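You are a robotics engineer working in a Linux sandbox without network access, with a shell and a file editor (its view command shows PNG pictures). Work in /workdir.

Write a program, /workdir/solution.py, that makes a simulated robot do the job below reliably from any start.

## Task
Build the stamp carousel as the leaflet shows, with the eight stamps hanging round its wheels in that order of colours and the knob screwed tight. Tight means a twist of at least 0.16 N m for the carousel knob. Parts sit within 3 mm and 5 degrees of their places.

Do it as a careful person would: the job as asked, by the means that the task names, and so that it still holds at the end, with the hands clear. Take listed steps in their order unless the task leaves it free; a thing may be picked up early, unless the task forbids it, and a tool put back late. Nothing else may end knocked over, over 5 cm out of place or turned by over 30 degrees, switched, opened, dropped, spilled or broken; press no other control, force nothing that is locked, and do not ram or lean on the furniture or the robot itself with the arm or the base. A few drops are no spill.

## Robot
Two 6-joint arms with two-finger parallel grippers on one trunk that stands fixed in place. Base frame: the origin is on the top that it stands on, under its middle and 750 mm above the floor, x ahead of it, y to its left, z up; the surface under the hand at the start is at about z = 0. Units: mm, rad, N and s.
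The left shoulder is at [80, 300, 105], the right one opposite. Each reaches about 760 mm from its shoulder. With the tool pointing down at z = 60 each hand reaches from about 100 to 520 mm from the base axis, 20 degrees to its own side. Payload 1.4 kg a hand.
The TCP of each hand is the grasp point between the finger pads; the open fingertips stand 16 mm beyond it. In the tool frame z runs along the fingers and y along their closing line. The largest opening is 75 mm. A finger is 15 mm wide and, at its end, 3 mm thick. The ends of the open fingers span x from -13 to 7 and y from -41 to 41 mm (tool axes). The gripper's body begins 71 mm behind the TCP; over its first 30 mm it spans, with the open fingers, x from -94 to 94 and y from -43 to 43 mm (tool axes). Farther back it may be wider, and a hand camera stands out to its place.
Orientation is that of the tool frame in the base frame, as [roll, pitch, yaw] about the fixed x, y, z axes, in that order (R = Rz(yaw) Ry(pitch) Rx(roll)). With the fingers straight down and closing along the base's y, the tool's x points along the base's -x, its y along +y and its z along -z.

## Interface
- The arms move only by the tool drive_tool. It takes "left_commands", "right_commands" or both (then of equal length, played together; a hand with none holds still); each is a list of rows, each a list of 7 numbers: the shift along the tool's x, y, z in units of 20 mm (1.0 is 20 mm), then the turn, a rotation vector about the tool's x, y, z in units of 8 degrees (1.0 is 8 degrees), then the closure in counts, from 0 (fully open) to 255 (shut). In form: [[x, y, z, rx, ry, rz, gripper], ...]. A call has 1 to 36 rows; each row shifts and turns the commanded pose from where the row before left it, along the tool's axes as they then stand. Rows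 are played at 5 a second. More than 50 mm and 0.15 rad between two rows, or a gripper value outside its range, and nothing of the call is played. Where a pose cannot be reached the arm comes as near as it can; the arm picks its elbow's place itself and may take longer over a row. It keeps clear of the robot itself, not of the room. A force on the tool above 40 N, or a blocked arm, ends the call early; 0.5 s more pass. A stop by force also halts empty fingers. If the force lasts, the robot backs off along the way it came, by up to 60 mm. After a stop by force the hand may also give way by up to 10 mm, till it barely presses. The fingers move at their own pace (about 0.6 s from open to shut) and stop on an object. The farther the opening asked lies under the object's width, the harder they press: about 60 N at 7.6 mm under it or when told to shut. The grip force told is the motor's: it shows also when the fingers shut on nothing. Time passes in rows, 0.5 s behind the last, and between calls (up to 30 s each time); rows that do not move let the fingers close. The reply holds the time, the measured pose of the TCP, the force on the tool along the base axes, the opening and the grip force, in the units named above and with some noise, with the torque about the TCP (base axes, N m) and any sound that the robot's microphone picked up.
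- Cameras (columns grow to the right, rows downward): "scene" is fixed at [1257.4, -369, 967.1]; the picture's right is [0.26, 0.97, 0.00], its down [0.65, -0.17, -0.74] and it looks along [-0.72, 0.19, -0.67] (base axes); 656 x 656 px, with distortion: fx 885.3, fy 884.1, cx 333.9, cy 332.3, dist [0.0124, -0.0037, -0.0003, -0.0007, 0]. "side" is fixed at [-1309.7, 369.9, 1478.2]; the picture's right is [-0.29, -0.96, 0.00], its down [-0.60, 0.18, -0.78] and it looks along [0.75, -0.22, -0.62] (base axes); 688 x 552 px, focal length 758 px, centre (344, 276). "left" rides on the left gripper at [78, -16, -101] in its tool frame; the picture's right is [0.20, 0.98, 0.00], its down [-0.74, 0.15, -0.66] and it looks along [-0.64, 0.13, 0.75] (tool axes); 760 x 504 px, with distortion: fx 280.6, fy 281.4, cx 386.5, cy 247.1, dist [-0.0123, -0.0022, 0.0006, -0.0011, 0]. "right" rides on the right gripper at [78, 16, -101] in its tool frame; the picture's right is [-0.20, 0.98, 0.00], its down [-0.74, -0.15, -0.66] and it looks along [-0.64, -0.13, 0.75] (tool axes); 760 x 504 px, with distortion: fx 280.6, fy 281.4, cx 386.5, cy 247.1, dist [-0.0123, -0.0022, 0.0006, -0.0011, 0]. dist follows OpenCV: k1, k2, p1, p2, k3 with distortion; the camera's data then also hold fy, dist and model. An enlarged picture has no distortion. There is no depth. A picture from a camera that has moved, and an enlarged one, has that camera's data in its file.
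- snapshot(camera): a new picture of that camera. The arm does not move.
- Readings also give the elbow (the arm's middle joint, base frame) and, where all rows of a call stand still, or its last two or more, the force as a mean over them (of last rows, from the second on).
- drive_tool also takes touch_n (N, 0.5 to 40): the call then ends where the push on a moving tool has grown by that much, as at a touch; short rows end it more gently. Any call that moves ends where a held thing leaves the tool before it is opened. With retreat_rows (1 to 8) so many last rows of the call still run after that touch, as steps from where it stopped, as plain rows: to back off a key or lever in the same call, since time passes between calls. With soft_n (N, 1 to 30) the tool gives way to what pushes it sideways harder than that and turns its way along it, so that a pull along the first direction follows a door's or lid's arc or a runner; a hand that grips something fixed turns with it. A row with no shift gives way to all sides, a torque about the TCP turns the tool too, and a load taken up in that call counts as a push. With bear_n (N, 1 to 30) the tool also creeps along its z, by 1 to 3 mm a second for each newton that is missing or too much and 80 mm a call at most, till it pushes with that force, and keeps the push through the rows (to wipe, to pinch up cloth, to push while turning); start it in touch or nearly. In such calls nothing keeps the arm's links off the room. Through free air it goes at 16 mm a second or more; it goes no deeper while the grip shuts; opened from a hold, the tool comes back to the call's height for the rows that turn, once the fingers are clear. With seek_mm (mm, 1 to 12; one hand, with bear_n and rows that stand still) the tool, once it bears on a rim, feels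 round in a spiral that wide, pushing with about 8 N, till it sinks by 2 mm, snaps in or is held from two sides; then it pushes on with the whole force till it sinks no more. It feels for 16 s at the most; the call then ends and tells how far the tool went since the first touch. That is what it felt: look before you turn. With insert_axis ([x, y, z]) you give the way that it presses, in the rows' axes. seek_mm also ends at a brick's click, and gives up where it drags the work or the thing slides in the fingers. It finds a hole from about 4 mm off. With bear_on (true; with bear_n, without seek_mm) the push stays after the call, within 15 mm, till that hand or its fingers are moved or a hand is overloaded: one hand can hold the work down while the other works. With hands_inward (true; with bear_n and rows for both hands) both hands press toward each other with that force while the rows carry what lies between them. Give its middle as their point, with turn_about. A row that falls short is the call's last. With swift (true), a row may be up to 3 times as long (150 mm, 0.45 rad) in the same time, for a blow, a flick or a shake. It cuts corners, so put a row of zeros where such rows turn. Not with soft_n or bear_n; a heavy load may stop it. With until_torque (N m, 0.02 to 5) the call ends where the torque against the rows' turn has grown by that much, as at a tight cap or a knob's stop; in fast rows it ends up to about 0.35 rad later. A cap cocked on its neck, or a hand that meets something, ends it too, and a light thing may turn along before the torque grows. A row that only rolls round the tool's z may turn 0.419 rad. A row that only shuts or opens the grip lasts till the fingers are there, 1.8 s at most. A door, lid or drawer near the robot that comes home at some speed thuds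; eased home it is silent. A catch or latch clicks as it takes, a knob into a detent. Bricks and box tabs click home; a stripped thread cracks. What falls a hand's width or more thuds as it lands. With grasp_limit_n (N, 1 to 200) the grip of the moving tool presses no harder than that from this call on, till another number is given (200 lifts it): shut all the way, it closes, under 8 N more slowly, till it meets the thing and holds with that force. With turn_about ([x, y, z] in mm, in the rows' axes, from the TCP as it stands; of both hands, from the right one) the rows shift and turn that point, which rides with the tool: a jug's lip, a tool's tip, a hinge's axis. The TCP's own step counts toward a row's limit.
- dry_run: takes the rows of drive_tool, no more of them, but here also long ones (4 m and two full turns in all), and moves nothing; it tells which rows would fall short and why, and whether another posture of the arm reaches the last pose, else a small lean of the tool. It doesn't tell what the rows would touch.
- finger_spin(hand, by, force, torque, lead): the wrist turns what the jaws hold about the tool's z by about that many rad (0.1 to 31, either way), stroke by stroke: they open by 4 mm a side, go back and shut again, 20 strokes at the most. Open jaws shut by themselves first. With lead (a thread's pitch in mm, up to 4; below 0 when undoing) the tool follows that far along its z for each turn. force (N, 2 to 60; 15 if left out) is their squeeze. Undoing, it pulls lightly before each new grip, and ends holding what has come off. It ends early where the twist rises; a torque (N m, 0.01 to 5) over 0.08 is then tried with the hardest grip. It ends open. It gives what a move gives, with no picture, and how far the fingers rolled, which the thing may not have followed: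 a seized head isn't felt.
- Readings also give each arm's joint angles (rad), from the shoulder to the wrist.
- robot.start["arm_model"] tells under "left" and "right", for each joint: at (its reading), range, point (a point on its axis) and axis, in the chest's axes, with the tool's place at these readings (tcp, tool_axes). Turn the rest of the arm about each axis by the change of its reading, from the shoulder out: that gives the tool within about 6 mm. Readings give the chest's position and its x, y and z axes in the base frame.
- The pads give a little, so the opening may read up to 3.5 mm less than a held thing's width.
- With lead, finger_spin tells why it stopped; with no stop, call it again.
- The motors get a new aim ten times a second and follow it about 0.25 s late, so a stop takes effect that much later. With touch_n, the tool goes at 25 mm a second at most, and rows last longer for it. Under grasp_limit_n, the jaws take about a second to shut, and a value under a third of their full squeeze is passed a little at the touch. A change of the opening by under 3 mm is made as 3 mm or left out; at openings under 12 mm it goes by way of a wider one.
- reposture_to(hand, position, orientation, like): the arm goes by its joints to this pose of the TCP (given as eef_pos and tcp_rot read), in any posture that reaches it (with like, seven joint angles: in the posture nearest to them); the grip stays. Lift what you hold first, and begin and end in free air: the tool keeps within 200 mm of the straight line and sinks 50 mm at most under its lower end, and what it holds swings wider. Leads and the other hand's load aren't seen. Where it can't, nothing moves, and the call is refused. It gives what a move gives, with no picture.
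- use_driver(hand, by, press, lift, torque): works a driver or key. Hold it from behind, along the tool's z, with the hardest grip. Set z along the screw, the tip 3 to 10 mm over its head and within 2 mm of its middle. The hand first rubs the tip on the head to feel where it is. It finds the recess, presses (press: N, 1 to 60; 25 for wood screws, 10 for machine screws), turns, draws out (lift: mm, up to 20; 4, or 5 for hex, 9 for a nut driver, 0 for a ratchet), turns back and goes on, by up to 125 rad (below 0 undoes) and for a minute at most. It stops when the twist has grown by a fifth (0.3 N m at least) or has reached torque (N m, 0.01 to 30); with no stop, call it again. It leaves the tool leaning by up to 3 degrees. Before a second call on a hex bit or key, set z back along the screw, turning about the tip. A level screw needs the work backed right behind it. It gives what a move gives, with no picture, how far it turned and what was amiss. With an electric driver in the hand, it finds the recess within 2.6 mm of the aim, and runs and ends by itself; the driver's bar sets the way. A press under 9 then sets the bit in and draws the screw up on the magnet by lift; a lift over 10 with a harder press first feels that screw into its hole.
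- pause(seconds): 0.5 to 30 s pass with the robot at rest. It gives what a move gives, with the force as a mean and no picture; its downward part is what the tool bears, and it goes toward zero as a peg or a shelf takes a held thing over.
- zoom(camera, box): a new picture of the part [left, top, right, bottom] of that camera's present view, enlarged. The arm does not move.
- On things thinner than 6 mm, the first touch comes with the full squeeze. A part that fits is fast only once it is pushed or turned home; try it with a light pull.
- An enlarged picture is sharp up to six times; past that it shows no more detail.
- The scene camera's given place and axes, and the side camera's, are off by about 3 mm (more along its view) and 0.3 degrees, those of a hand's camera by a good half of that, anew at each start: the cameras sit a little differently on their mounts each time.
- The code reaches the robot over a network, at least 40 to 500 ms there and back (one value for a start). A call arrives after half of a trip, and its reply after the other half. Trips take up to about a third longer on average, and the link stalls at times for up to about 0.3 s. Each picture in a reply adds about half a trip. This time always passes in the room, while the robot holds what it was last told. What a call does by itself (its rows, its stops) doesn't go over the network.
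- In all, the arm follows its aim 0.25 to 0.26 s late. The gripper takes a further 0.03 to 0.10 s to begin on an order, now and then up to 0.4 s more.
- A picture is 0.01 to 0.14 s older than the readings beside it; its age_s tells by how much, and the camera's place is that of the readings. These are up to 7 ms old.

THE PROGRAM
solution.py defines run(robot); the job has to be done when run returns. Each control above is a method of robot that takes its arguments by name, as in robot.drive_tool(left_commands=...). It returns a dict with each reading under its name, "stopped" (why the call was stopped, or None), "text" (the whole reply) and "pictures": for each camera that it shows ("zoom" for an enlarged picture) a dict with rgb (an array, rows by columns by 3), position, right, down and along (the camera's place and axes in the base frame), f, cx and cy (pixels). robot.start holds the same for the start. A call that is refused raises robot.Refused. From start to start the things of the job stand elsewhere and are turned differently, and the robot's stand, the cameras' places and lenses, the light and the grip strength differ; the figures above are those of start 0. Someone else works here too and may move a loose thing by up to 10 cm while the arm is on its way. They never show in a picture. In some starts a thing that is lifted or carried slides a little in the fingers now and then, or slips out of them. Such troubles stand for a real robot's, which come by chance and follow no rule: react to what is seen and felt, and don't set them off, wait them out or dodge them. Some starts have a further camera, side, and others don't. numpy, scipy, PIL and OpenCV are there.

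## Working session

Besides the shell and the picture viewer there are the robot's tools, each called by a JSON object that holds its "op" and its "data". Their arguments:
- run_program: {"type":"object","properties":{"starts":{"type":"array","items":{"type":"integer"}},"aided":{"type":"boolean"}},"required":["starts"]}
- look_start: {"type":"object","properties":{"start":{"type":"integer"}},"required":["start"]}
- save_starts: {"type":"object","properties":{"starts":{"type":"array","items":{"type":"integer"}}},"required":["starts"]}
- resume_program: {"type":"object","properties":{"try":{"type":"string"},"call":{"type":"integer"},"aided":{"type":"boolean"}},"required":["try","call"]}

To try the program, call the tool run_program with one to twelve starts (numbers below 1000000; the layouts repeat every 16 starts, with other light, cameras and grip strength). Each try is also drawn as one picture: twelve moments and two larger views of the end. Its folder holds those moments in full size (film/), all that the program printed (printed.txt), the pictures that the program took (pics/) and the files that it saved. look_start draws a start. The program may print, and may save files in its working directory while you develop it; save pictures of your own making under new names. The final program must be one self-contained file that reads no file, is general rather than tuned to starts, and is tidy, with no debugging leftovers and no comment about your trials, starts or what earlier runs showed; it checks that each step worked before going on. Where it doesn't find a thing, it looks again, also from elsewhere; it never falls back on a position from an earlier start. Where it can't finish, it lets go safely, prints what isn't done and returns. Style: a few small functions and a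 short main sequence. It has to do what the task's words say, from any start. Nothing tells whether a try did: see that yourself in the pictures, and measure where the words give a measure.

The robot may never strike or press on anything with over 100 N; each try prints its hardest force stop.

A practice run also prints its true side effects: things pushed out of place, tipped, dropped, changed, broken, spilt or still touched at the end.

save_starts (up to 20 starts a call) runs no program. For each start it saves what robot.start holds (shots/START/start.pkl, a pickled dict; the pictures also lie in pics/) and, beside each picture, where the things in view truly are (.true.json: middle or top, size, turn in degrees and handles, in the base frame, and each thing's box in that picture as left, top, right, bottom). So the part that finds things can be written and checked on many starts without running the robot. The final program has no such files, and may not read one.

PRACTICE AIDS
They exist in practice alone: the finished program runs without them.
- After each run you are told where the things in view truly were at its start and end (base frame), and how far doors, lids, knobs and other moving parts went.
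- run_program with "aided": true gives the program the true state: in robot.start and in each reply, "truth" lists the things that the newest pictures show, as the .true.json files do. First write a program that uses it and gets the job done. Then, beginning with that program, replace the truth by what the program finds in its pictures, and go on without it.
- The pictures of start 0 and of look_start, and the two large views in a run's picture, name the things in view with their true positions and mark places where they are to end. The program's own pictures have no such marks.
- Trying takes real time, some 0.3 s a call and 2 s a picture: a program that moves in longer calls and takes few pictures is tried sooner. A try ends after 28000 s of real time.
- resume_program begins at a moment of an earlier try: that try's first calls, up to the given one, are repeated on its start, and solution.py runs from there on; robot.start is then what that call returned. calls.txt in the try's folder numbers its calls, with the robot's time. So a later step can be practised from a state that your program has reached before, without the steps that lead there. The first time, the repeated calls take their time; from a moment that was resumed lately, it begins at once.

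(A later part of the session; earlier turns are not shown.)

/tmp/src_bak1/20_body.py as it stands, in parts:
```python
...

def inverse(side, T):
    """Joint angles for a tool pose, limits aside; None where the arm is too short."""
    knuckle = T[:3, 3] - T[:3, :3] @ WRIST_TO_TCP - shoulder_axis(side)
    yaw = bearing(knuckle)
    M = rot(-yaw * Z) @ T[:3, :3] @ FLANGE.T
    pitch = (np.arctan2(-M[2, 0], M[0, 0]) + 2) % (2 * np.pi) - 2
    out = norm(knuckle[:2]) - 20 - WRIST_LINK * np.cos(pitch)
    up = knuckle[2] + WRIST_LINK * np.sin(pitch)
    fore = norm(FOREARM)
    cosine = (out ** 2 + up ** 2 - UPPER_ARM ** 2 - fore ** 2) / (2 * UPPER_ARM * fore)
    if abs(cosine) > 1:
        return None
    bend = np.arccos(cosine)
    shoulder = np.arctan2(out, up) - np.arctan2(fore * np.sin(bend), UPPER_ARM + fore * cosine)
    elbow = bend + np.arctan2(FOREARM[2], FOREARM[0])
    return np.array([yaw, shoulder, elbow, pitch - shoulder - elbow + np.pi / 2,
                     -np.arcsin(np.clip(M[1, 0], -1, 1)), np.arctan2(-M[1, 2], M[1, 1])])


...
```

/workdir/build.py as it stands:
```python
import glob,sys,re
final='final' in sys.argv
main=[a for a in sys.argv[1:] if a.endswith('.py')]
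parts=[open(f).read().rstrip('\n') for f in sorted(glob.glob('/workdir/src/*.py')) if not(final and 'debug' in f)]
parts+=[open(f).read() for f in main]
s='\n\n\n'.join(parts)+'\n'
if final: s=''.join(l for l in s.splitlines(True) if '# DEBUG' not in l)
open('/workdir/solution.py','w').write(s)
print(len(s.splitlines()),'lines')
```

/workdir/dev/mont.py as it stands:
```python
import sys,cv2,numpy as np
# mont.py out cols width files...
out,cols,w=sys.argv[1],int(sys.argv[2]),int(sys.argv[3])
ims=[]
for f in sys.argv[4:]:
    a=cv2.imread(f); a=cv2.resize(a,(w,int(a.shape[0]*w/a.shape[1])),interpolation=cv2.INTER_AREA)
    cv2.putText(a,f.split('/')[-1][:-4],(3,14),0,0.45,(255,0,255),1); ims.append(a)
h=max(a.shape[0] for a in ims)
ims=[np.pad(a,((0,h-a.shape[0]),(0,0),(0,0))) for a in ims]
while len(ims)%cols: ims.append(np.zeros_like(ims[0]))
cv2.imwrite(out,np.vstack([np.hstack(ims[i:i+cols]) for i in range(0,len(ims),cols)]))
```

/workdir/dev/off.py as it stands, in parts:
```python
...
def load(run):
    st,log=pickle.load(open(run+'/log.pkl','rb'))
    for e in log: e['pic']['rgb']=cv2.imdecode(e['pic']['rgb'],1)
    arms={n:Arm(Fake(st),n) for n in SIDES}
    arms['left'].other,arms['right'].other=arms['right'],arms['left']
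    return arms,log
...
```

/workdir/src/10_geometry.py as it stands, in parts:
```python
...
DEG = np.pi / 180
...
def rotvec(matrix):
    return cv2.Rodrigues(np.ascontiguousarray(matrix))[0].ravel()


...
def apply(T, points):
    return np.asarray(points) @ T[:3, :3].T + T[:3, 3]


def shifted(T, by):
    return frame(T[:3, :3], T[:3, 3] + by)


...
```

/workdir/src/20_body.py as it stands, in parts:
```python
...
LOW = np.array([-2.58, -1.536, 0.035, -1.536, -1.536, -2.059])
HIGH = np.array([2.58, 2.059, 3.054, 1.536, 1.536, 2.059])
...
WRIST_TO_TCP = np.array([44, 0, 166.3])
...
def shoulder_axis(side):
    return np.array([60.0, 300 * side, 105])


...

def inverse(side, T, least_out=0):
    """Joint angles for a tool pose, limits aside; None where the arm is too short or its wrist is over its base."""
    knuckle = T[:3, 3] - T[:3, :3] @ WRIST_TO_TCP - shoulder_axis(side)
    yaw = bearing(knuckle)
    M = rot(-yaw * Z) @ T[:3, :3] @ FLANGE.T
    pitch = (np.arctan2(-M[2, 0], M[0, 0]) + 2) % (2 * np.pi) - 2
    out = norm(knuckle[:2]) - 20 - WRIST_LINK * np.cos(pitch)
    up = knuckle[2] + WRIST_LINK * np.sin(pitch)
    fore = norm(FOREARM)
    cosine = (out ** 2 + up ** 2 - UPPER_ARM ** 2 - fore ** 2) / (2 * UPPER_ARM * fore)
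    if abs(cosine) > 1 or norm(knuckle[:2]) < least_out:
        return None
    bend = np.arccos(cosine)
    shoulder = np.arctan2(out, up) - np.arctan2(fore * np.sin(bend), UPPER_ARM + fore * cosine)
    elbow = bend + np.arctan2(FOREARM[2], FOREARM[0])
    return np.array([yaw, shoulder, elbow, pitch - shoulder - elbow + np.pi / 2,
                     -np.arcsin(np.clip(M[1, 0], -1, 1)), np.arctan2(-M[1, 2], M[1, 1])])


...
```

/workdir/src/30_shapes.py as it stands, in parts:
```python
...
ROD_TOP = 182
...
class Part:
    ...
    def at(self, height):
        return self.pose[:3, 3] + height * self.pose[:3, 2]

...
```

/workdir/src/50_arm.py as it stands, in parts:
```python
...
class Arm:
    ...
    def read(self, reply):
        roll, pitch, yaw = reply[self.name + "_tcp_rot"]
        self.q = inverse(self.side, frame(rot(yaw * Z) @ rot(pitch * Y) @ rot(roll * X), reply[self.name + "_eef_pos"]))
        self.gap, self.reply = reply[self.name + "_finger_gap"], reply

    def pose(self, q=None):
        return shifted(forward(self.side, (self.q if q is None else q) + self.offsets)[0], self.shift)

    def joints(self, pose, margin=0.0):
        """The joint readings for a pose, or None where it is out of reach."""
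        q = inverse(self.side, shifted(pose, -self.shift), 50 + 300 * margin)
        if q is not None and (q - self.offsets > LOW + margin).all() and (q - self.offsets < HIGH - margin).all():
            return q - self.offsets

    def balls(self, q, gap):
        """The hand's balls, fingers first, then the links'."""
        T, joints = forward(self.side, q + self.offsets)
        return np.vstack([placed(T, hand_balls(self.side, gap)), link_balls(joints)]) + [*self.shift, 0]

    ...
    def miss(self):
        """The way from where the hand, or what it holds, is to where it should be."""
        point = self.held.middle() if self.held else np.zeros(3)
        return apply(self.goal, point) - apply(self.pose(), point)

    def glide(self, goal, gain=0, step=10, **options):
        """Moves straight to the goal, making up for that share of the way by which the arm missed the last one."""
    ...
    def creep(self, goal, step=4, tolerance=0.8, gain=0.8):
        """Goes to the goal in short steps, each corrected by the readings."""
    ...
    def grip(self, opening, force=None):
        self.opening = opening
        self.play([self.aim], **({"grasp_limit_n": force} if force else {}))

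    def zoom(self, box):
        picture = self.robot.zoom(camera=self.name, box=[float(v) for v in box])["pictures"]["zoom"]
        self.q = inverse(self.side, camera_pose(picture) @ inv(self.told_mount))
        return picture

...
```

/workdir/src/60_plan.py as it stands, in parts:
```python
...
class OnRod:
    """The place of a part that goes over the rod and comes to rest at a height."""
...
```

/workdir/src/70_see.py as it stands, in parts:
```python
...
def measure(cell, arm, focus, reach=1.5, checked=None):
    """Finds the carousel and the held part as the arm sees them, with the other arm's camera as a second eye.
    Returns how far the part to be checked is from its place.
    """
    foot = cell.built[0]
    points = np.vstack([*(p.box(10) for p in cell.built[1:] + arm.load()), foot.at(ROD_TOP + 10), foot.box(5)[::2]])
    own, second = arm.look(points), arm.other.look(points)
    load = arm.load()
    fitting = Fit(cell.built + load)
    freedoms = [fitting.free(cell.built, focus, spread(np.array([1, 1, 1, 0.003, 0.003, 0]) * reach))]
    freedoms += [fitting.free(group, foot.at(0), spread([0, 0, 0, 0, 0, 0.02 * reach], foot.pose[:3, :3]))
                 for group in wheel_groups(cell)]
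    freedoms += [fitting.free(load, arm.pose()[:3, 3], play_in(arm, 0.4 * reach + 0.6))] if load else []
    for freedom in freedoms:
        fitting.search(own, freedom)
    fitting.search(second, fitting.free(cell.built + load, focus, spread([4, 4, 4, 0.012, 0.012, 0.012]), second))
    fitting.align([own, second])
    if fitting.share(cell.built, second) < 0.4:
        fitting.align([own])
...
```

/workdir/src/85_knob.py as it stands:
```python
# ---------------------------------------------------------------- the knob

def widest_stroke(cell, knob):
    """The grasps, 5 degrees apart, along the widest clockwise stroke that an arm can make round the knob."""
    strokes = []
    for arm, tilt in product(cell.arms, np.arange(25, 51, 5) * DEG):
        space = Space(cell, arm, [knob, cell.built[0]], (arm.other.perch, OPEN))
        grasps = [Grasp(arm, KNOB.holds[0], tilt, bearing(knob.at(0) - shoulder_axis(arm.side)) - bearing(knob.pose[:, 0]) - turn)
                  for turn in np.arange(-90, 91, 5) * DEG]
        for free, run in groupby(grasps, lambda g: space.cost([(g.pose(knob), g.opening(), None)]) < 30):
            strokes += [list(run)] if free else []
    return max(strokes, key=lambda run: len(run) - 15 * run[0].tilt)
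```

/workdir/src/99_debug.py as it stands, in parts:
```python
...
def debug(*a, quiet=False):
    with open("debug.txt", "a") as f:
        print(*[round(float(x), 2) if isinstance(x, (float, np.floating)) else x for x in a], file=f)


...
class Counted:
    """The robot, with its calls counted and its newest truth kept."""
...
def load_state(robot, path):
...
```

```bash
cd /workdir && cat runs/031_start4/debug.txt | grep -v crept | sed 's/\[0.0, 182.0\]//; s/\.0//g' | cut -c1-200
```

```text
stroke 0 foot[270, 133]t0y-177 stamp[150, 172][269, 134]t0y1 knob[174, 197][270, 133]t0y110
=== state s0 call 1225 time 1419 0 real 678
stroke 1 foot[270, 133]t0y-177 stamp[150, 172][269, 134]t0y1 knob[173, 197][270, 133]t0y-10
=== state s1 call 1242 time 1441.4 0 real 722
stroke 2 foot[270, 133]t0y-178 stamp[150, 172][269, 134]t0y1 knob[173, 197][270, 133]t0y-127
=== state s2 call 1259 time 1463.8 0 real 760
stroke 3 foot[270, 133]t0y-178 stamp[150, 172][269, 134]t0y1 knob[173, 196][270, 133]t0y152
=== state s3 call 1276 time 1487.1 0 real 801
stroke 4 foot[270, 133]t0y-178 stamp[150, 172][269, 134]t0y1 knob[173, 196][270, 133]t0y152
=== state s4 call 1293 time 1509.4 0 real 836
  step 11.7 [ 0.52 -0.2  -1.37] -15 [05, 01, 09] foot[270, 133]t0y-178 stamp[150, 172][269, 134]t0y1 knob[173, 196][270, 133]t0y152
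  step -3.3 [-1.1  -0.49 -1.37] -0.8 [01, -03, 0.13] foot[270, 133]t0y-178 stamp[150, 172][269, 134]t0y1 knob[173, 196][270, 133]t0y152
  step -18.3 [-2.38  0.43 -1.24] -1.71 [05, 0, 0.27] foot[270, 133]t0y-178 stamp[150, 172][269, 134]t0y1 knob[173, 196][270, 133]t0y152
  step -33.3 [ 0.52 -0.69 -1.43] -1.3 [-05, -02, 0.17] foot[270, 133]t0y-178 stamp[150, 172][269, 134]t0y1 knob[173, 196][270, 133]t0y152
  step -48.3 [-1.97  1.4  -1.23] -0.68 [-02, -06, 08] foot[270, 133]t0y-178 stamp[150, 172][269, 134]t0y1 knob[173, 196][270, 133]t0y152
  step -63.3 [-2.11  3.32 -0.94] -1.5 [0, -03, 0.26] foot[270, 133]t0y-178 stamp[150, 172][269, 134]t0y1 knob[173, 196][270, 133]t0y152
  step -78.3 [-0.11  0.31 -0.76] -16 [-06, 04, 0.2] foot[270, 133]t0y-178 stamp[150, 172][269, 134]t0y1 knob[173, 196][270, 133]t0y152
  step -93.3 [ 0.19 -2.23 -0.69] -0.8 [-01, 04, 05] foot[270, 133]t0y-178 stamp[150, 172][269, 134]t0y1 knob[173, 196][270, 133]t0y152
stroke 5 foot[270, 133]t0y-178 stamp[150, 172][269, 134]t0y1 knob[173, 196][270, 133]t0y152
=== state s5 call 1318 time 1534.4 0 real 884
  step 11.7 [ 0.53 -0.5  -1.62] -0.89 [0.11, 09, 0.1] foot[270, 133]t0y-178 stamp[150, 172][269, 134]t0y1 knob[173, 196][270, 133]t0y152
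  step -3.3 [-12 -0.52 -1.64] -0.72 [04, 03, 01] foot[270, 133]t0y-178 stamp[150, 172][269, 134]t0y1 knob[173, 196][270, 133]t0y152
  step -18.3 [-2.38  0.12 -1.64] -1.82 [05, -01, 0.31] foot[270, 133]t0y-178 stamp[150, 172][269, 134]t0y1 knob[173, 196][270, 133]t0y152
  step -33.3 [ 0.23 -0.38 -1.5 ] -17 [-09, 02, 0.14] foot[270, 133]t0y-178 stamp[150, 172][269, 134]t0y1 knob[173, 196][270, 133]t0y152
  step -48.3 [ 0.25 -0.47 -1.25] -12 [-04, 02, 06] foot[270, 133]t0y-178 stamp[150, 172][269, 134]t0y1 knob[173, 196][270, 133]t0y152
  step -63.3 [-1.33  1.57 -16] -1.52 [-05, -03, 0.25] foot[270, 133]t0y-178 stamp[150, 172][269, 134]t0y1 knob[173, 196][270, 133]t0y152
  step -78.3 [ 08 -0.7  -0.98] -1.46 [-05, 06, 0.16] foot[270, 133]t0y-178 stamp[150, 172][269, 134]t0y1 knob[173, 196][270, 133]t0y152
  step -93.3 [-0.21  2.34 -0.95] -0.62 [-02, -03, 03] foot[270, 133]t0y-178 stamp[150, 172][269, 134]t0y1 knob[173, 196][270, 133]t0y152
stroke 6 foot[270, 133]t0y-178 stamp[150, 172][269, 134]t0y1 knob[173, 196][270, 133]t0y152
=== state s6 call 1343 time 1559.4 0 real 927
  step 11.7 [ 0.52  09 -1.98] -1.13 [06, 04, 0.14] foot[270, 133]t0y-178 stamp[150, 172][269, 134]t0y1 knob[173, 196][270, 133]t0y152
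  step -3.3 [-2.81 -0.32 -1.96] -0.96 [-03, 02, 0.11] foot[270, 133]t0y-178 stamp[150, 172][269, 134]t0y1 knob[173, 196][270, 133]t0y152
  step -18.3 [-06  0.68 -1.9 ] -1.66 [-05, 0, 0.23] foot[270, 133]t0y-178 stamp[150, 172][269, 134]t0y1 knob[173, 196][270, 133]t0y152
  step -33.3 [-06 -0.27 -1.91] -1.17 [-05, 02, 08] foot[270, 133]t0y-178 stamp[150, 172][269, 134]t0y1 knob[173, 196][270, 133]t0y152
  step -48.3 [ 0.13 -0.49 -1.33] -0.69 [01, -02, 05] foot[270, 133]t0y-178 stamp[150, 172][269, 134]t0y1 knob[173, 196][270, 133]t0y152
  step -63.3 [-1.21  1.94 -1.22] -1.78 [-07, 08, 0.19] foot[270, 133]t0y-178 stamp[150, 172][269, 134]t0y1 knob[173, 196][270, 133]t0y152
  step -78.3 [-0.32  0.42 -1.2 ] -0.9 [-04, 03, 09] foot[270, 133]t0y-178 stamp[150, 172][269, 134]t0y1 knob[173, 196][270, 133]t0y152
  step -93.3 [-01  2.45 -0.76] -0.5 [-01, 0.11, 02] foot[270, 133]t0y-178 stamp[150, 172][269, 134]t0y1 knob[173, 196][270, 133]t0y152
stroke 7 foot[270, 133]t0y-178 stamp[150, 172][269, 134]t0y1 knob[173, 196][270, 133]t0y152
=== state s7 call 1368 time 1585.6 0 real 973
  step 11.7 [ 12 -0.18 -16] -0.77 [-06, -01, 06] foot[270, 133]t0y-178 stamp[150, 172][269, 134]t0y1 knob[173, 196][270, 133]t0y152
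  step -3.3 [ 2.73 -0.78 -1.24] -0.88 [-04, 01, 06] foot[270, 133]t0y-178 stamp[150, 172][269, 134]t0y1 knob[173, 196][270, 133]t0y152
  step -18.3 [ 0.26  0.14 -0.96] -1.37 [-01, 0, 0.11] foot[270, 133]t0y-178 stamp[150, 172][269, 134]t0y1 knob[173, 196][270, 133]t0y152
  step -33.3 [-0.33 -0.12 -0.97] -1.1 [-04, 06, 0.16] foot[270, 133]t0y-178 stamp[150, 172][269, 134]t0y1 knob[173, 196][270, 133]t0y152
  step -48.3 [-29  1.61 -0.92] -0.75 [-04, 01, 03] foot[270, 133]t0y-178 stamp[150, 172][269, 134]t0y1 knob[173, 196][270, 133]t0y152
  step -63.3 [-1.45  1.87 -0.72] -1.76 [-06, 02, 0.32] foot[270, 133]t0y-178 stamp[150, 172][269, 134]t0y1 knob[173, 196][270, 133]t0y152
  step -78.3 [-0.43  0.4  -0.38] -1.17 [-05, 01, 0.14] foot[270, 133]t0y-178 stamp[150, 172][269, 134]t0y1 knob[173, 196][270, 133]t0y152
  step -93.3 [-0.32  1.28 -0.2 ] -0.18 [05, -02, 01] foot[270, 133]t0y-178 stamp[150, 172][269, 134]t0y1 knob[173, 196][270, 133]t0y152
stroke 8 foot[270, 133]t0y-178 stamp[150, 172][269, 134]t0y1 knob[173, 196][270, 133]t0y152
=== state s8 call 1393 time 1611.9 0 real 1021
```

```bash
cd /workdir
cat > dev/k9.py <<'E'
def knob_truth(robot):
    return " ".join(f"{t['name'].split()[1]}{t['centre'][:2]}t{t.get('tilt')}y{t['yaw']}" for t in robot.last["truth"] if t["name"] in ("carousel foot", "carousel knob", "small stamp wheel"))


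def run(robot):
    robot = Counted(robot, 1259)
    cell = load_state(robot, "/workdir/runs/031_start4/state_s2.pkl")
    knob = cell.built[-1]
    stroke = widest_stroke(cell, knob)
    arm = stroke[0].arm
    for k, (force, every) in enumerate(((25, 1), (60, 1))):
        for g in stroke[::-1][::6]:
            arm.glide(g.pose(knob), 0.6)
        arm.creep(stroke[0].pose(knob), tolerance=1)
        arm.grip(0, force)
        for i, g in enumerate(stroke[1:None if k == 0 else 12]):
            arm.glide(shifted(g.pose(knob), -Z), np.array([0.6, 0.6, 0.3]))
            if k or i > 8 or i % 3 == 0:
                robot.zoom(camera=arm.name, box=[0, 0, 760, 504])
                debug("  step", g.turn / DEG, arm.miss(), rotvec((arm.goal @ inv(arm.pose()))[:3, :3])[2] / DEG, arm.reply[arm.name + "_ft_torque"], arm.gap, arm.reply[arm.name + "_gripper_force"], knob_truth(robot))
        arm.grip(42)
        robot.zoom(camera=arm.name, box=[0, 0, 760, 504])
        debug("stroke", k, knob_truth(robot))
E
python3 build.py dev/k9.py
```

```text
1677 lines
```

{"op": "resume_program", "data": {"try": "031_start4", "call": 1259, "aided": true}}

```text
start 4: the program ran to its end; ended at 1526 s after 85 calls; force stops 0; side effects: none; picture: runs/032_start4/film.png
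truly, at the start (base frame, mm): carousel foot middle [271.0, 133.0, 91.0], turned -177.0 degrees; spacer tube middle [254.0, 459.0, 28.0], turned 148.0 degrees; large stamp wheel middle [421.0, 320.0, 19.0], turned 7.0 degrees; urgent stamp middle [284.0, -68.0, 43.0], turned -93.0 degrees; shipped stamp middle [186.0, 279.0, 43.0], turned 16.0 degrees; checked stamp middle [215.0, -129.0, 43.0], turned -93.0 degrees; draft stamp middle [265.0, 256.0, 43.0], turned 72.0 degrees; void stamp middle [315.0, 291.0, 43.0], turned 85.0 degrees; spacer tube middle [246.0, -196.0, 36.0], turned -93.0 degrees; small stamp wheel middle [415.0, -69.0, 19.0], turned -6.0 degrees; filed stamp middle [219.0, 331.0, 43.0], turned -101.0 degrees; received stamp middle [219.0, -64.0, 43.0], turned -93.0 degrees; export stamp middle [430.0, -213.0, 43.0], turned -25.0 degrees; carousel knob middle [373.0, -274.0, 12.0], turned 74.0 degrees; left stamp board middle [315.0, 325.0, 12.0], turned -90.0 degrees; ballpoint pen middle [271.0, -320.0, 4.0], turned -172.0 degrees
truly, at the end (base frame, mm): carousel foot middle [270.0, 134.0, 91.0], turned 156.0 degrees; spacer tube middle [270.0, 134.0, 123.0], turned 60.0 degrees; large stamp wheel middle [270.0, 134.0, 84.0], turned -37.0 degrees; urgent stamp middle [271.0, 187.0, 65.0], turned -125.0 degrees; shipped stamp middle [221.0, 151.0, 65.0], turned -30.0 degrees; checked stamp middle [238.0, 91.0, 65.0], turned -71.0 degrees; draft stamp middle [300.0, 91.0, 65.0], turned 38.0 degrees; void stamp middle [320.0, 149.0, 65.0], turned -29.0 degrees; spacer tube middle [269.0, 134.0, 46.0], turned -2.0 degrees; small stamp wheel middle [270.0, 135.0, 161.0], turned -23.0 degrees; filed stamp middle [307.0, 139.0, 142.0], turned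 176.0 degrees; received stamp middle [246.0, 165.0, 142.0], turned -95.0 degrees; export stamp middle [254.0, 98.0, 142.0], turned 11.0 degrees; carousel knob middle [270.0, 134.0, 185.0], turned 119.0 degrees; left stamp board middle [315.0, 325.0, 12.0], turned -90.0 degrees; right stamp board middle [325.0, -135.0, 12.0], turned -93.0 degrees
```

```bash
cd /workdir && cat runs/032_start4/debug.txt | grep -v crept | sed 's/\.0\([],y ]\)/\1/g' | cut -c1-200
```

```text
  step 21.69 [ 0.14 -0.47 -1.58] -0.35 [-0.01, -0.06, 0.08] 26 21.7 foot[270, 133]t0y-178 stamp[269, 134]t0y1 knob[270, 133]t0y-132.0
  step 6.69 [ 0.38 -0.39 -1.36] -0.64 [-0.02, -0.05, 0.04] 26 21.4 foot[270, 133]t0y-178 stamp[269, 134]t0y1 knob[270, 133]t0y-147.0
  step -8.31 [ 0.6  -0.65 -1.44] -0.53 [0.03, 0.03, 0.07] 26 22.1 foot[270, 133]t0y-178 stamp[269, 134]t0y1 knob[270, 133]t0y-162.0
  step -23.31 [ 0.45 -0.6  -1.51] -0.2 [-0.03, -0.08, 0.08] 26 21.3 foot[270, 133]t0y-178 stamp[269, 134]t0y1 knob[270, 133]t0y-178.0
  step -28.31 [ 0.56 -0.69 -1.42] -0.17 [0.06, 0.02, 0.06] 26 21.3 foot[270, 133]t0y-178 stamp[269, 134]t0y1 knob[270, 133]t0y177.0
  step -33.31 [ 0.61 -0.56 -1.4 ] -0.71 [-0.06, 0.16, 0.05] 26 21.6 foot[270, 133]t0y-178 stamp[269, 134]t0y1 knob[270, 133]t0y173.0
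  step -38.31 [ 0.56 -0.45 -1.42] -0.98 [-0.16, 0, 0.14] 26 21.6 foot[270, 133]t0y-178 stamp[269, 134]t0y1 knob[270, 133]t0y168.0
  step -43.31 [ 0.23 -0.26 -1.21] -1.36 [-0.05, -0.18, 0.16] 26 21.2 foot[270, 133]t0y-178 stamp[269, 134]t0y1 knob[270, 133]t0y164.0
  step -48.31 [ 0.54  0.15 -1.13] -1.72 [-0.14, -0.07, 0.23] 26 20.9 foot[270, 133]t0y-178 stamp[269, 134]t0y1 knob[270, 133]t0y159.0
  step -53.31 [ 0.36  0.01 -1.17] -2.29 [-0.14, 0, 0.21] 26 21.6 foot[270, 133]t0y-178 stamp[269, 134]t0y1 knob[270, 133]t0y155.0
  step -58.31 [ 0.2   0.15 -1.19] -2.41 [-0.13, 0, 0.27] 26 22 foot[270, 133]t0y-178 stamp[270, 134]t0y1 knob[270, 133]t0y150.0
  step -63.31 [ 0.46  0.5  -1.04] -2.19 [-0.04, 0.05, 0.34] 26 21.8 foot[270, 133]t0y-178 stamp[270, 134]t0y1 knob[270, 133]t0y146.0
  step -68.31 [-0.35  0.61 -1.08] -2.67 [-0.13, 0.05, 0.32] 26.5 24.3 foot[270, 133]t0y-178 stamp[270, 134]t0y1 knob[270, 133]t0y145.0
  step -73.31 [-0.54  1.54 -0.96] -2.58 [-0.03, 0.14, 0.35] 26.7 25.4 foot[270, 133]t0y-178 stamp[270, 134]t0y1 knob[270, 133]t0y145.0
  step -78.31 [-1.11  2.1  -1.07] -2.32 [0.03, 0.07, 0.32] 26.9 26.6 foot[270, 133]t0y-178 stamp[270, 134]t0y1 knob[270, 133]t0y145.0
  step -83.31 [-1.26  3.08 -0.63] -1.47 [-0.05, 0.07, 0.21] 27 26.7 foot[270, 133]t0y-178 stamp[270, 134]t0y1 knob[270, 133]t0y145.0
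  step -88.31 [-1.09  3.82 -0.44] -1.11 [-0.04, 0.14, 0.13] 26.7 25.1 foot[270, 133]t0y-178 stamp[270, 134]t0y1 knob[270, 133]t0y145.0
  step -93.31 [-0.9   3.94 -0.11] -0.49 [-0.02, 0.15, 0.07] 26.5 23.6 foot[270, 133]t0y-178 stamp[270, 134]t0y1 knob[270, 133]t0y145.0
  step -98.31 [-0.38  3.81  0.02] -0.5 [-0.01, 0.07, 0.04] 25.8 20.9 foot[270, 133]t0y-178 stamp[270, 134]t0y1 knob[270, 133]t0y145.0
stroke 0 foot[270, 133]t0y-178 stamp[270, 134]t0y1 knob[270, 133]t0y145.0
  step 21.69 [ 0.37 -1.09 -0.89] -2.67 [0.29, 0.12, 0.57] 25.9 51.1 foot[269, 133]t0y-179 stamp[269, 134]t0y0 knob[269, 133]t0y144.0
  step 16.69 [ 0.71 -1.19 -0.72] -3.77 [0.1, 0.01, 0.79] 26 50.9 foot[269, 133]t0y178 stamp[268, 134]t0y-2 knob[269, 133]t0y141.0
  step 11.69 [-0.15 -0.11 -1.14] -3.4 [0.13, 0.12, 0.69] 26 50.6 foot[270, 133]t0y173 stamp[270, 134]t0y-6 knob[270, 133]t0y136.0
  step 6.69 [ 0.   -0.33 -1.23] -3.22 [0.03, -0.02, 0.66] 26 51.1 foot[269, 133]t0y168 stamp[269, 134]t0y-11 knob[269, 133]t0y131.0
  step 1.69 [ 0.9  -0.51 -1.05] -3.46 [0.06, 0.06, 0.67] 26 50.8 foot[269, 133]t0y164 stamp[269, 134]t0y-15 knob[269, 133]t0y127.0
  step -3.31 [ 0.49 -0.62 -1.  ] -3.45 [0.09, -0.02, 0.68] 26.2 50.7 foot[269, 134]t0y160 stamp[269, 135]t0y-19 knob[269, 134]t0y122.0
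  step -8.31 [-0.07 -0.61 -0.98] -3.91 [-0.02, 0.1, 0.63] 26.2 51 foot[270, 134]t0y156 stamp[270, 135]t0y-23 knob[270, 134]t0y119.0
  step -13.31 [-1.22 -0.41 -1.36] -3.75 [0.04, 0.04, 0.65] 26.6 51 foot[270, 134]t0y156 stamp[270, 135]t0y-23 knob[270, 134]t0y118.0
  step -18.31 [-1.25  0.67 -1.17] -3.54 [-0.1, 0.01, 0.5] 26.7 51 foot[270, 134]t0y156 stamp[270, 135]t0y-23 knob[270, 134]t0y119.0
  step -23.31 [-1.37  0.27 -1.13] -2.9 [-0.19, 0.02, 0.38] 26.7 50.9 foot[270, 134]t0y156 stamp[270, 135]t0y-23 knob[270, 134]t0y119.0
  step -28.31 [-0.07  0.32 -1.32] -2.02 [-0.06, 0.05, 0.17] 26.5 51 foot[270, 134]t0y156 stamp[270, 135]t0y-23 knob[270, 134]t0y119.0
stroke 1 foot[270, 134]t0y156 stamp[270, 135]t0y-23 knob[270, 134]t0y119.0
```

```bash
cd /workdir
ls runs/027_start4/pics | head -6; cat runs/027_start4/pics/$(ls runs/027_start4/pics | grep json | head -1) | head -c 600; cat >> dev/off.py <<'E'
class Replay:
    """Hands out the saved zoom pictures of a run from a call on."""
    def __init__(s,run,call): s.run,s.call,s.last=run,call,{}
    def zoom(s,camera,box):
        f=f'{s.run}/pics/{s.call:03d}_zoom'; s.call+=1
        p=json.load(open(f+'.json')); p['rgb']=cv2.imread(f+'.png')[...,::-1].copy(); return {'pictures':{'zoom':p}}
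def state_calls(run):
    return {l.split()[2]:int(l.split()[4]) for l in open(run+'/debug.txt') if l.startswith('=== state')}
E
cat > dev/t15.py <<'E'
from off import *
import off
run='../runs/027_start4'; sc=state_calls(run)
for t in (69,60,51,42):
    r=Replay(run,sc[f't{t}']-1); c=load_state(r,f'{run}/state_t{t}.pkl'); arm=c.arms[1]; pl=OnRod(c,172)
    for i in range(2):
        r.call=sc[f't{t}']-1
        measure(c,arm,pl.at(ROD_TOP)[:3,3],1.5)
        print(t,apply(inv(pl.at(ROD_TOP)),arm.load()[0].at(0)),apply(inv(pl.at(150)),c.built[-4].at(0)))
E
cd dev && timeout 300 python3 t15.py; cd .. && sed -i 's/spread(\[0, 0, 0, 0, 0, 0.02 \* reach\], foot.pose\[:3, :3\])/spread([0.2, 0.2, 0.1, 0.003, 0.003, 0.02 * reach], foot.pose[:3, :3])/; s/fitting.free(group, foot.at(0), spread/fitting.free(group, group[0].at(0), spread/' src/70_see.py && cd dev && timeout 300 python3 t15.py; ls dbg | tail -2
```

```text
878_zoom.json
878_zoom.png
882_zoom.json
882_zoom.png
883_zoom.json
883_zoom.png
{"position": [60.4, 283.1, 291.3], "right": [0.4946, 0.8606, -0.1216], "down": [0.2576, -0.0116, 0.9662], "along": [0.8301, -0.5092, -0.2274], "f": 602.0, "cx": 392.4, "cy": 540.0, "age_s": 0.089}Traceback (most recent call last):
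  File "/workdir/dev/t15.py", line 8, in <module>
    measure(c,arm,pl.at(ROD_TOP)[:3,3],1.5)
    ~~~~~~~^^^^^^^^^^^^^^^^^^^^^^^^^^^^^^^^
  File "/workdir/src/70_see.py", line 165, in measure
    own, second = arm.look(points), arm.other.look(points)
                  ~~~~~~~~^^^^^^^^
  File "/workdir/src/50_arm.py", line 129, in look
    return self.view(self.zoom([*low, *(low + span)]))
                     ~~~~~~~~~^^^^^^^^^^^^^^^^^^^^^^^
  File "/workdir/src/50_arm.py", line 113, in zoom
    picture = self.robot.zoom(camera=self.name, box=[float(v) for v in box])["pictures"]["zoom"]
              ~~~~~~~~~~~~~~~^^^^^^^^^^^^^^^^^^^^^^^^^^^^^^^^^^^^^^^^^^^^^^^
  File "/workdir/dev/off.py", line 53, in zoom
    p=json.load(open(f+'.json')); p['rgb']=cv2.imread(f+'.png')[...,::-1].copy(); return {'pictures':{'zoom':p}}
                ~~~~^^^^^^^^^^^
FileNotFoundError: [Errno 2] No such file or directory: '../runs/027_start4/pics/853_zoom.json'
Traceback (most recent call last):
  File "/workdir/dev/t15.py", line 8, in <module>
    measure(c,arm,pl.at(ROD_TOP)[:3,3],1.5)
    ~~~~~~~^^^^^^^^^^^^^^^^^^^^^^^^^^^^^^^^
  File "/workdir/src/70_see.py", line 165, in measure
    own, second = arm.look(points), arm.other.look(points)
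                  ~~~~~~~~^^^^^^^^
  File "/workdir/src/50_arm.py", line 129, in look
    return self.view(self.zoom([*low, *(low + span)]))
                     ~~~~~~~~~^^^^^^^^^^^^^^^^^^^^^^^
  File "/workdir/src/50_arm.py", line 113, in zoom
    picture = self.robot.zoom(camera=self.name, box=[float(v) for v in box])["pictures"]["zoom"]
              ~~~~~~~~~~~~~~~^^^^^^^^^^^^^^^^^^^^^^^^^^^^^^^^^^^^^^^^^^^^^^^
  File "/workdir/dev/off.py", line 53, in zoom
    p=json.load(open(f+'.json')); p['rgb']=cv2.imread(f+'.png')[...,::-1].copy(); return {'pictures':{'zoom':p}}
                ~~~~^^^^^^^^^^^
FileNotFoundError: [Errno 2] No such file or directory: '../runs/027_start4/pics/853_zoom.json'
ls: cannot access 'dbg': No such file or directory
```

```bash
cd /workdir && ls runs/027_start4/pics | grep png | tr '\n' ' '; sed -i 's/(69,60,51,42)/(48,42,36,30)/' dev/t15.py; cd dev && timeout 300 python3 t15.py; ls dbg | tail -2; python3 mont.py /tmp/m.jpg 2 760 $(ls dbg/* | tail -2)
```

```text
878_zoom.png 882_zoom.png 883_zoom.png 887_zoom.png 888_zoom.png 890_zoom.png 891_zoom.png 893_zoom.png 894_zoom.png 896_zoom.png 897_zoom.png 901_zoom.png 902_zoom.png 906_zoom.png 907_zoom.png 911_zoom.png 912_zoom.png 916_zoom.png 917_zoom.png 921_zoom.png 922_zoom.png 926_zoom.png 927_zoom.png 931_zoom.png 932_zoom.png 937_zoom.png 938_zoom.png 942_zoom.png 943_zoom.png 947_zoom.png 948_zoom.png 951_zoom.png 952_zoom.png 956_zoom.png 957_zoom.png 961_zoom.png 962_zoom.png 966_zoom.png 967_zoom.png 971_zoom.png 972_zoom.png Traceback (most recent call last):
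  File "/workdir/dev/t15.py", line 8, in <module>
    measure(c,arm,pl.at(ROD_TOP)[:3,3],1.5)
    ~~~~~~~^^^^^^^^^^^^^^^^^^^^^^^^^^^^^^^^
  File "/workdir/src/70_see.py", line 165, in measure
    own, second = arm.look(points), arm.other.look(points)
                  ~~~~~~~~^^^^^^^^
  File "/workdir/src/50_arm.py", line 129, in look
    return self.view(self.zoom([*low, *(low + span)]))
           ~~~~~~~~~^^^^^^^^^^^^^^^^^^^^^^^^^^^^^^^^^^
  File "/workdir/src/50_arm.py", line 119, in view
    balls = [placed(error, self.balls(self.q, self.gap)), self.other.balls(self.other.q, self.other.gap)]
                           ~~~~~~~~~~^^^^^^^^^^^^^^^^^^
  File "/workdir/src/50_arm.py", line 44, in balls
    T, joints = forward(self.side, q + self.offsets)
                                   ~~^~~~~~~~~~~~~~
TypeError: unsupported operand type(s) for +: 'NoneType' and 'float'
ls: cannot access 'dbg': No such file or directory
ls: cannot access 'dbg/*': No such file or directory
Traceback (most recent call last):
  File "/workdir/dev/mont.py", line 8, in <module>
    h=max(a.shape[0] for a in ims)
ValueError: max() iterable argument is empty
```

View /tmp/m.jpg

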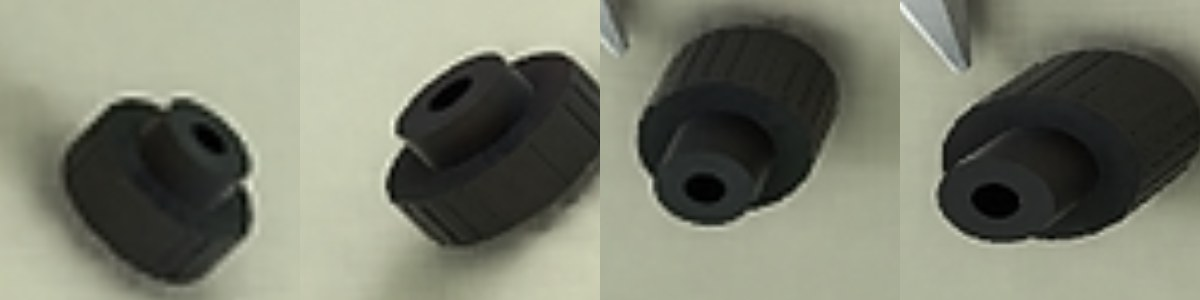

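```bash
cd /workdir && python3 - <<'E'
p='/workdir/src/20_body.py'; s=open(p).read()
s=s.replace('''def inverse(side, T, least_out=0):
    """Joint angles for a tool pose, limits aside; None where the arm is too short or its wrist is over its base."""''','''def inverse(side, T):
    """The joint angles, limits aside, that bring the tool to a pose; the arm is stretched out if it is too short."""''')
s=s.replace('''    if abs(cosine) > 1 or norm(knuckle[:2]) < least_out:
        return None
    bend = np.arccos(cosine)
''','''    cosine = np.clip(cosine, -1, 1)
    bend = np.arccos(cosine)
''')
open(p,'w').write(s)
p='/workdir/src/50_arm.py'; s=open(p).read()
old=s[s.index('    def joints('):s.index('    def balls(')]
new='''    def joints(self, pose, margin=0.0):
        """The joint readings for a pose, or None where it is out of reach or the wrist is over the arm's base."""
        knuckle = apply(pose, -WRIST_TO_TCP) - self.shift - shoulder_axis(self.side)
        q = inverse(self.side, shifted(pose, -self.shift)) - self.offsets
        if (q > LOW + margin).all() and (q < HIGH - margin).all() and norm(knuckle[:2]) > 50 + 300 * margin:
            return q

'''
s=s.replace(old,new); open(p,'w').write(s)
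E
grep -n "LOW" src/*.py; python3 -c "
import numpy as np; print(np.arctan2(60,245))"
```

```text
src/20_body.py:4:LOW = np.array([-2.58, -1.536, 0.035, -1.536, -1.536, -2.059])
src/50_arm.py:40:        if (q > LOW + margin).all() and (q < HIGH - margin).all() and norm(knuckle[:2]) > 50 + 300 * margin:
src/60_plan.py:61:        slack = min((postures - LOW).min(), (HIGH - postures).min(), (postures[:, 2].min() - 0.2) / 4)
0.2401710078601731
```

```bash
cd /workdir && sed -i 's/LOW = np.array(\[-2.58, -1.536, 0.035,/LOW = np.array([-2.58, -1.536, 0.26,/' src/20_body.py && sed -i "s/sc\[f't{t}'\]-1/sc[f't{t}']+53/g" dev/t15.py; cd dev && timeout 300 python3 t15.py; ls dbg | tail -2; python3 mont.py /tmp/m.jpg 2 760 $(ls dbg/* | tail -2)
```

```text
48 [ 0.38 -0.35 -3.56] [-0.26 -0.07 -0.06]
48 [ 0.19 -0.52 -3.66] [-0.35 -0.11 -0.09]
42 [ 0.56 -0.3  -3.53] [-0.21 -0.04 -0.05]
42 [ 0.44 -0.3  -3.55] [-0.3  -0.07 -0.08]
36 [ 0.56 -0.36 -3.43] [-0.11 -0.13 -0.05]
36 [ 0.49 -0.45 -3.47] [-0.18 -0.2  -0.09]
30 [ 0.45 -0.36 -3.4 ] [-0.18 -0.13 -0.05]
30 [ 0.4  -0.46 -3.43] [-0.26 -0.21 -0.08]
015_measure.jpg
016_measure.jpg
```

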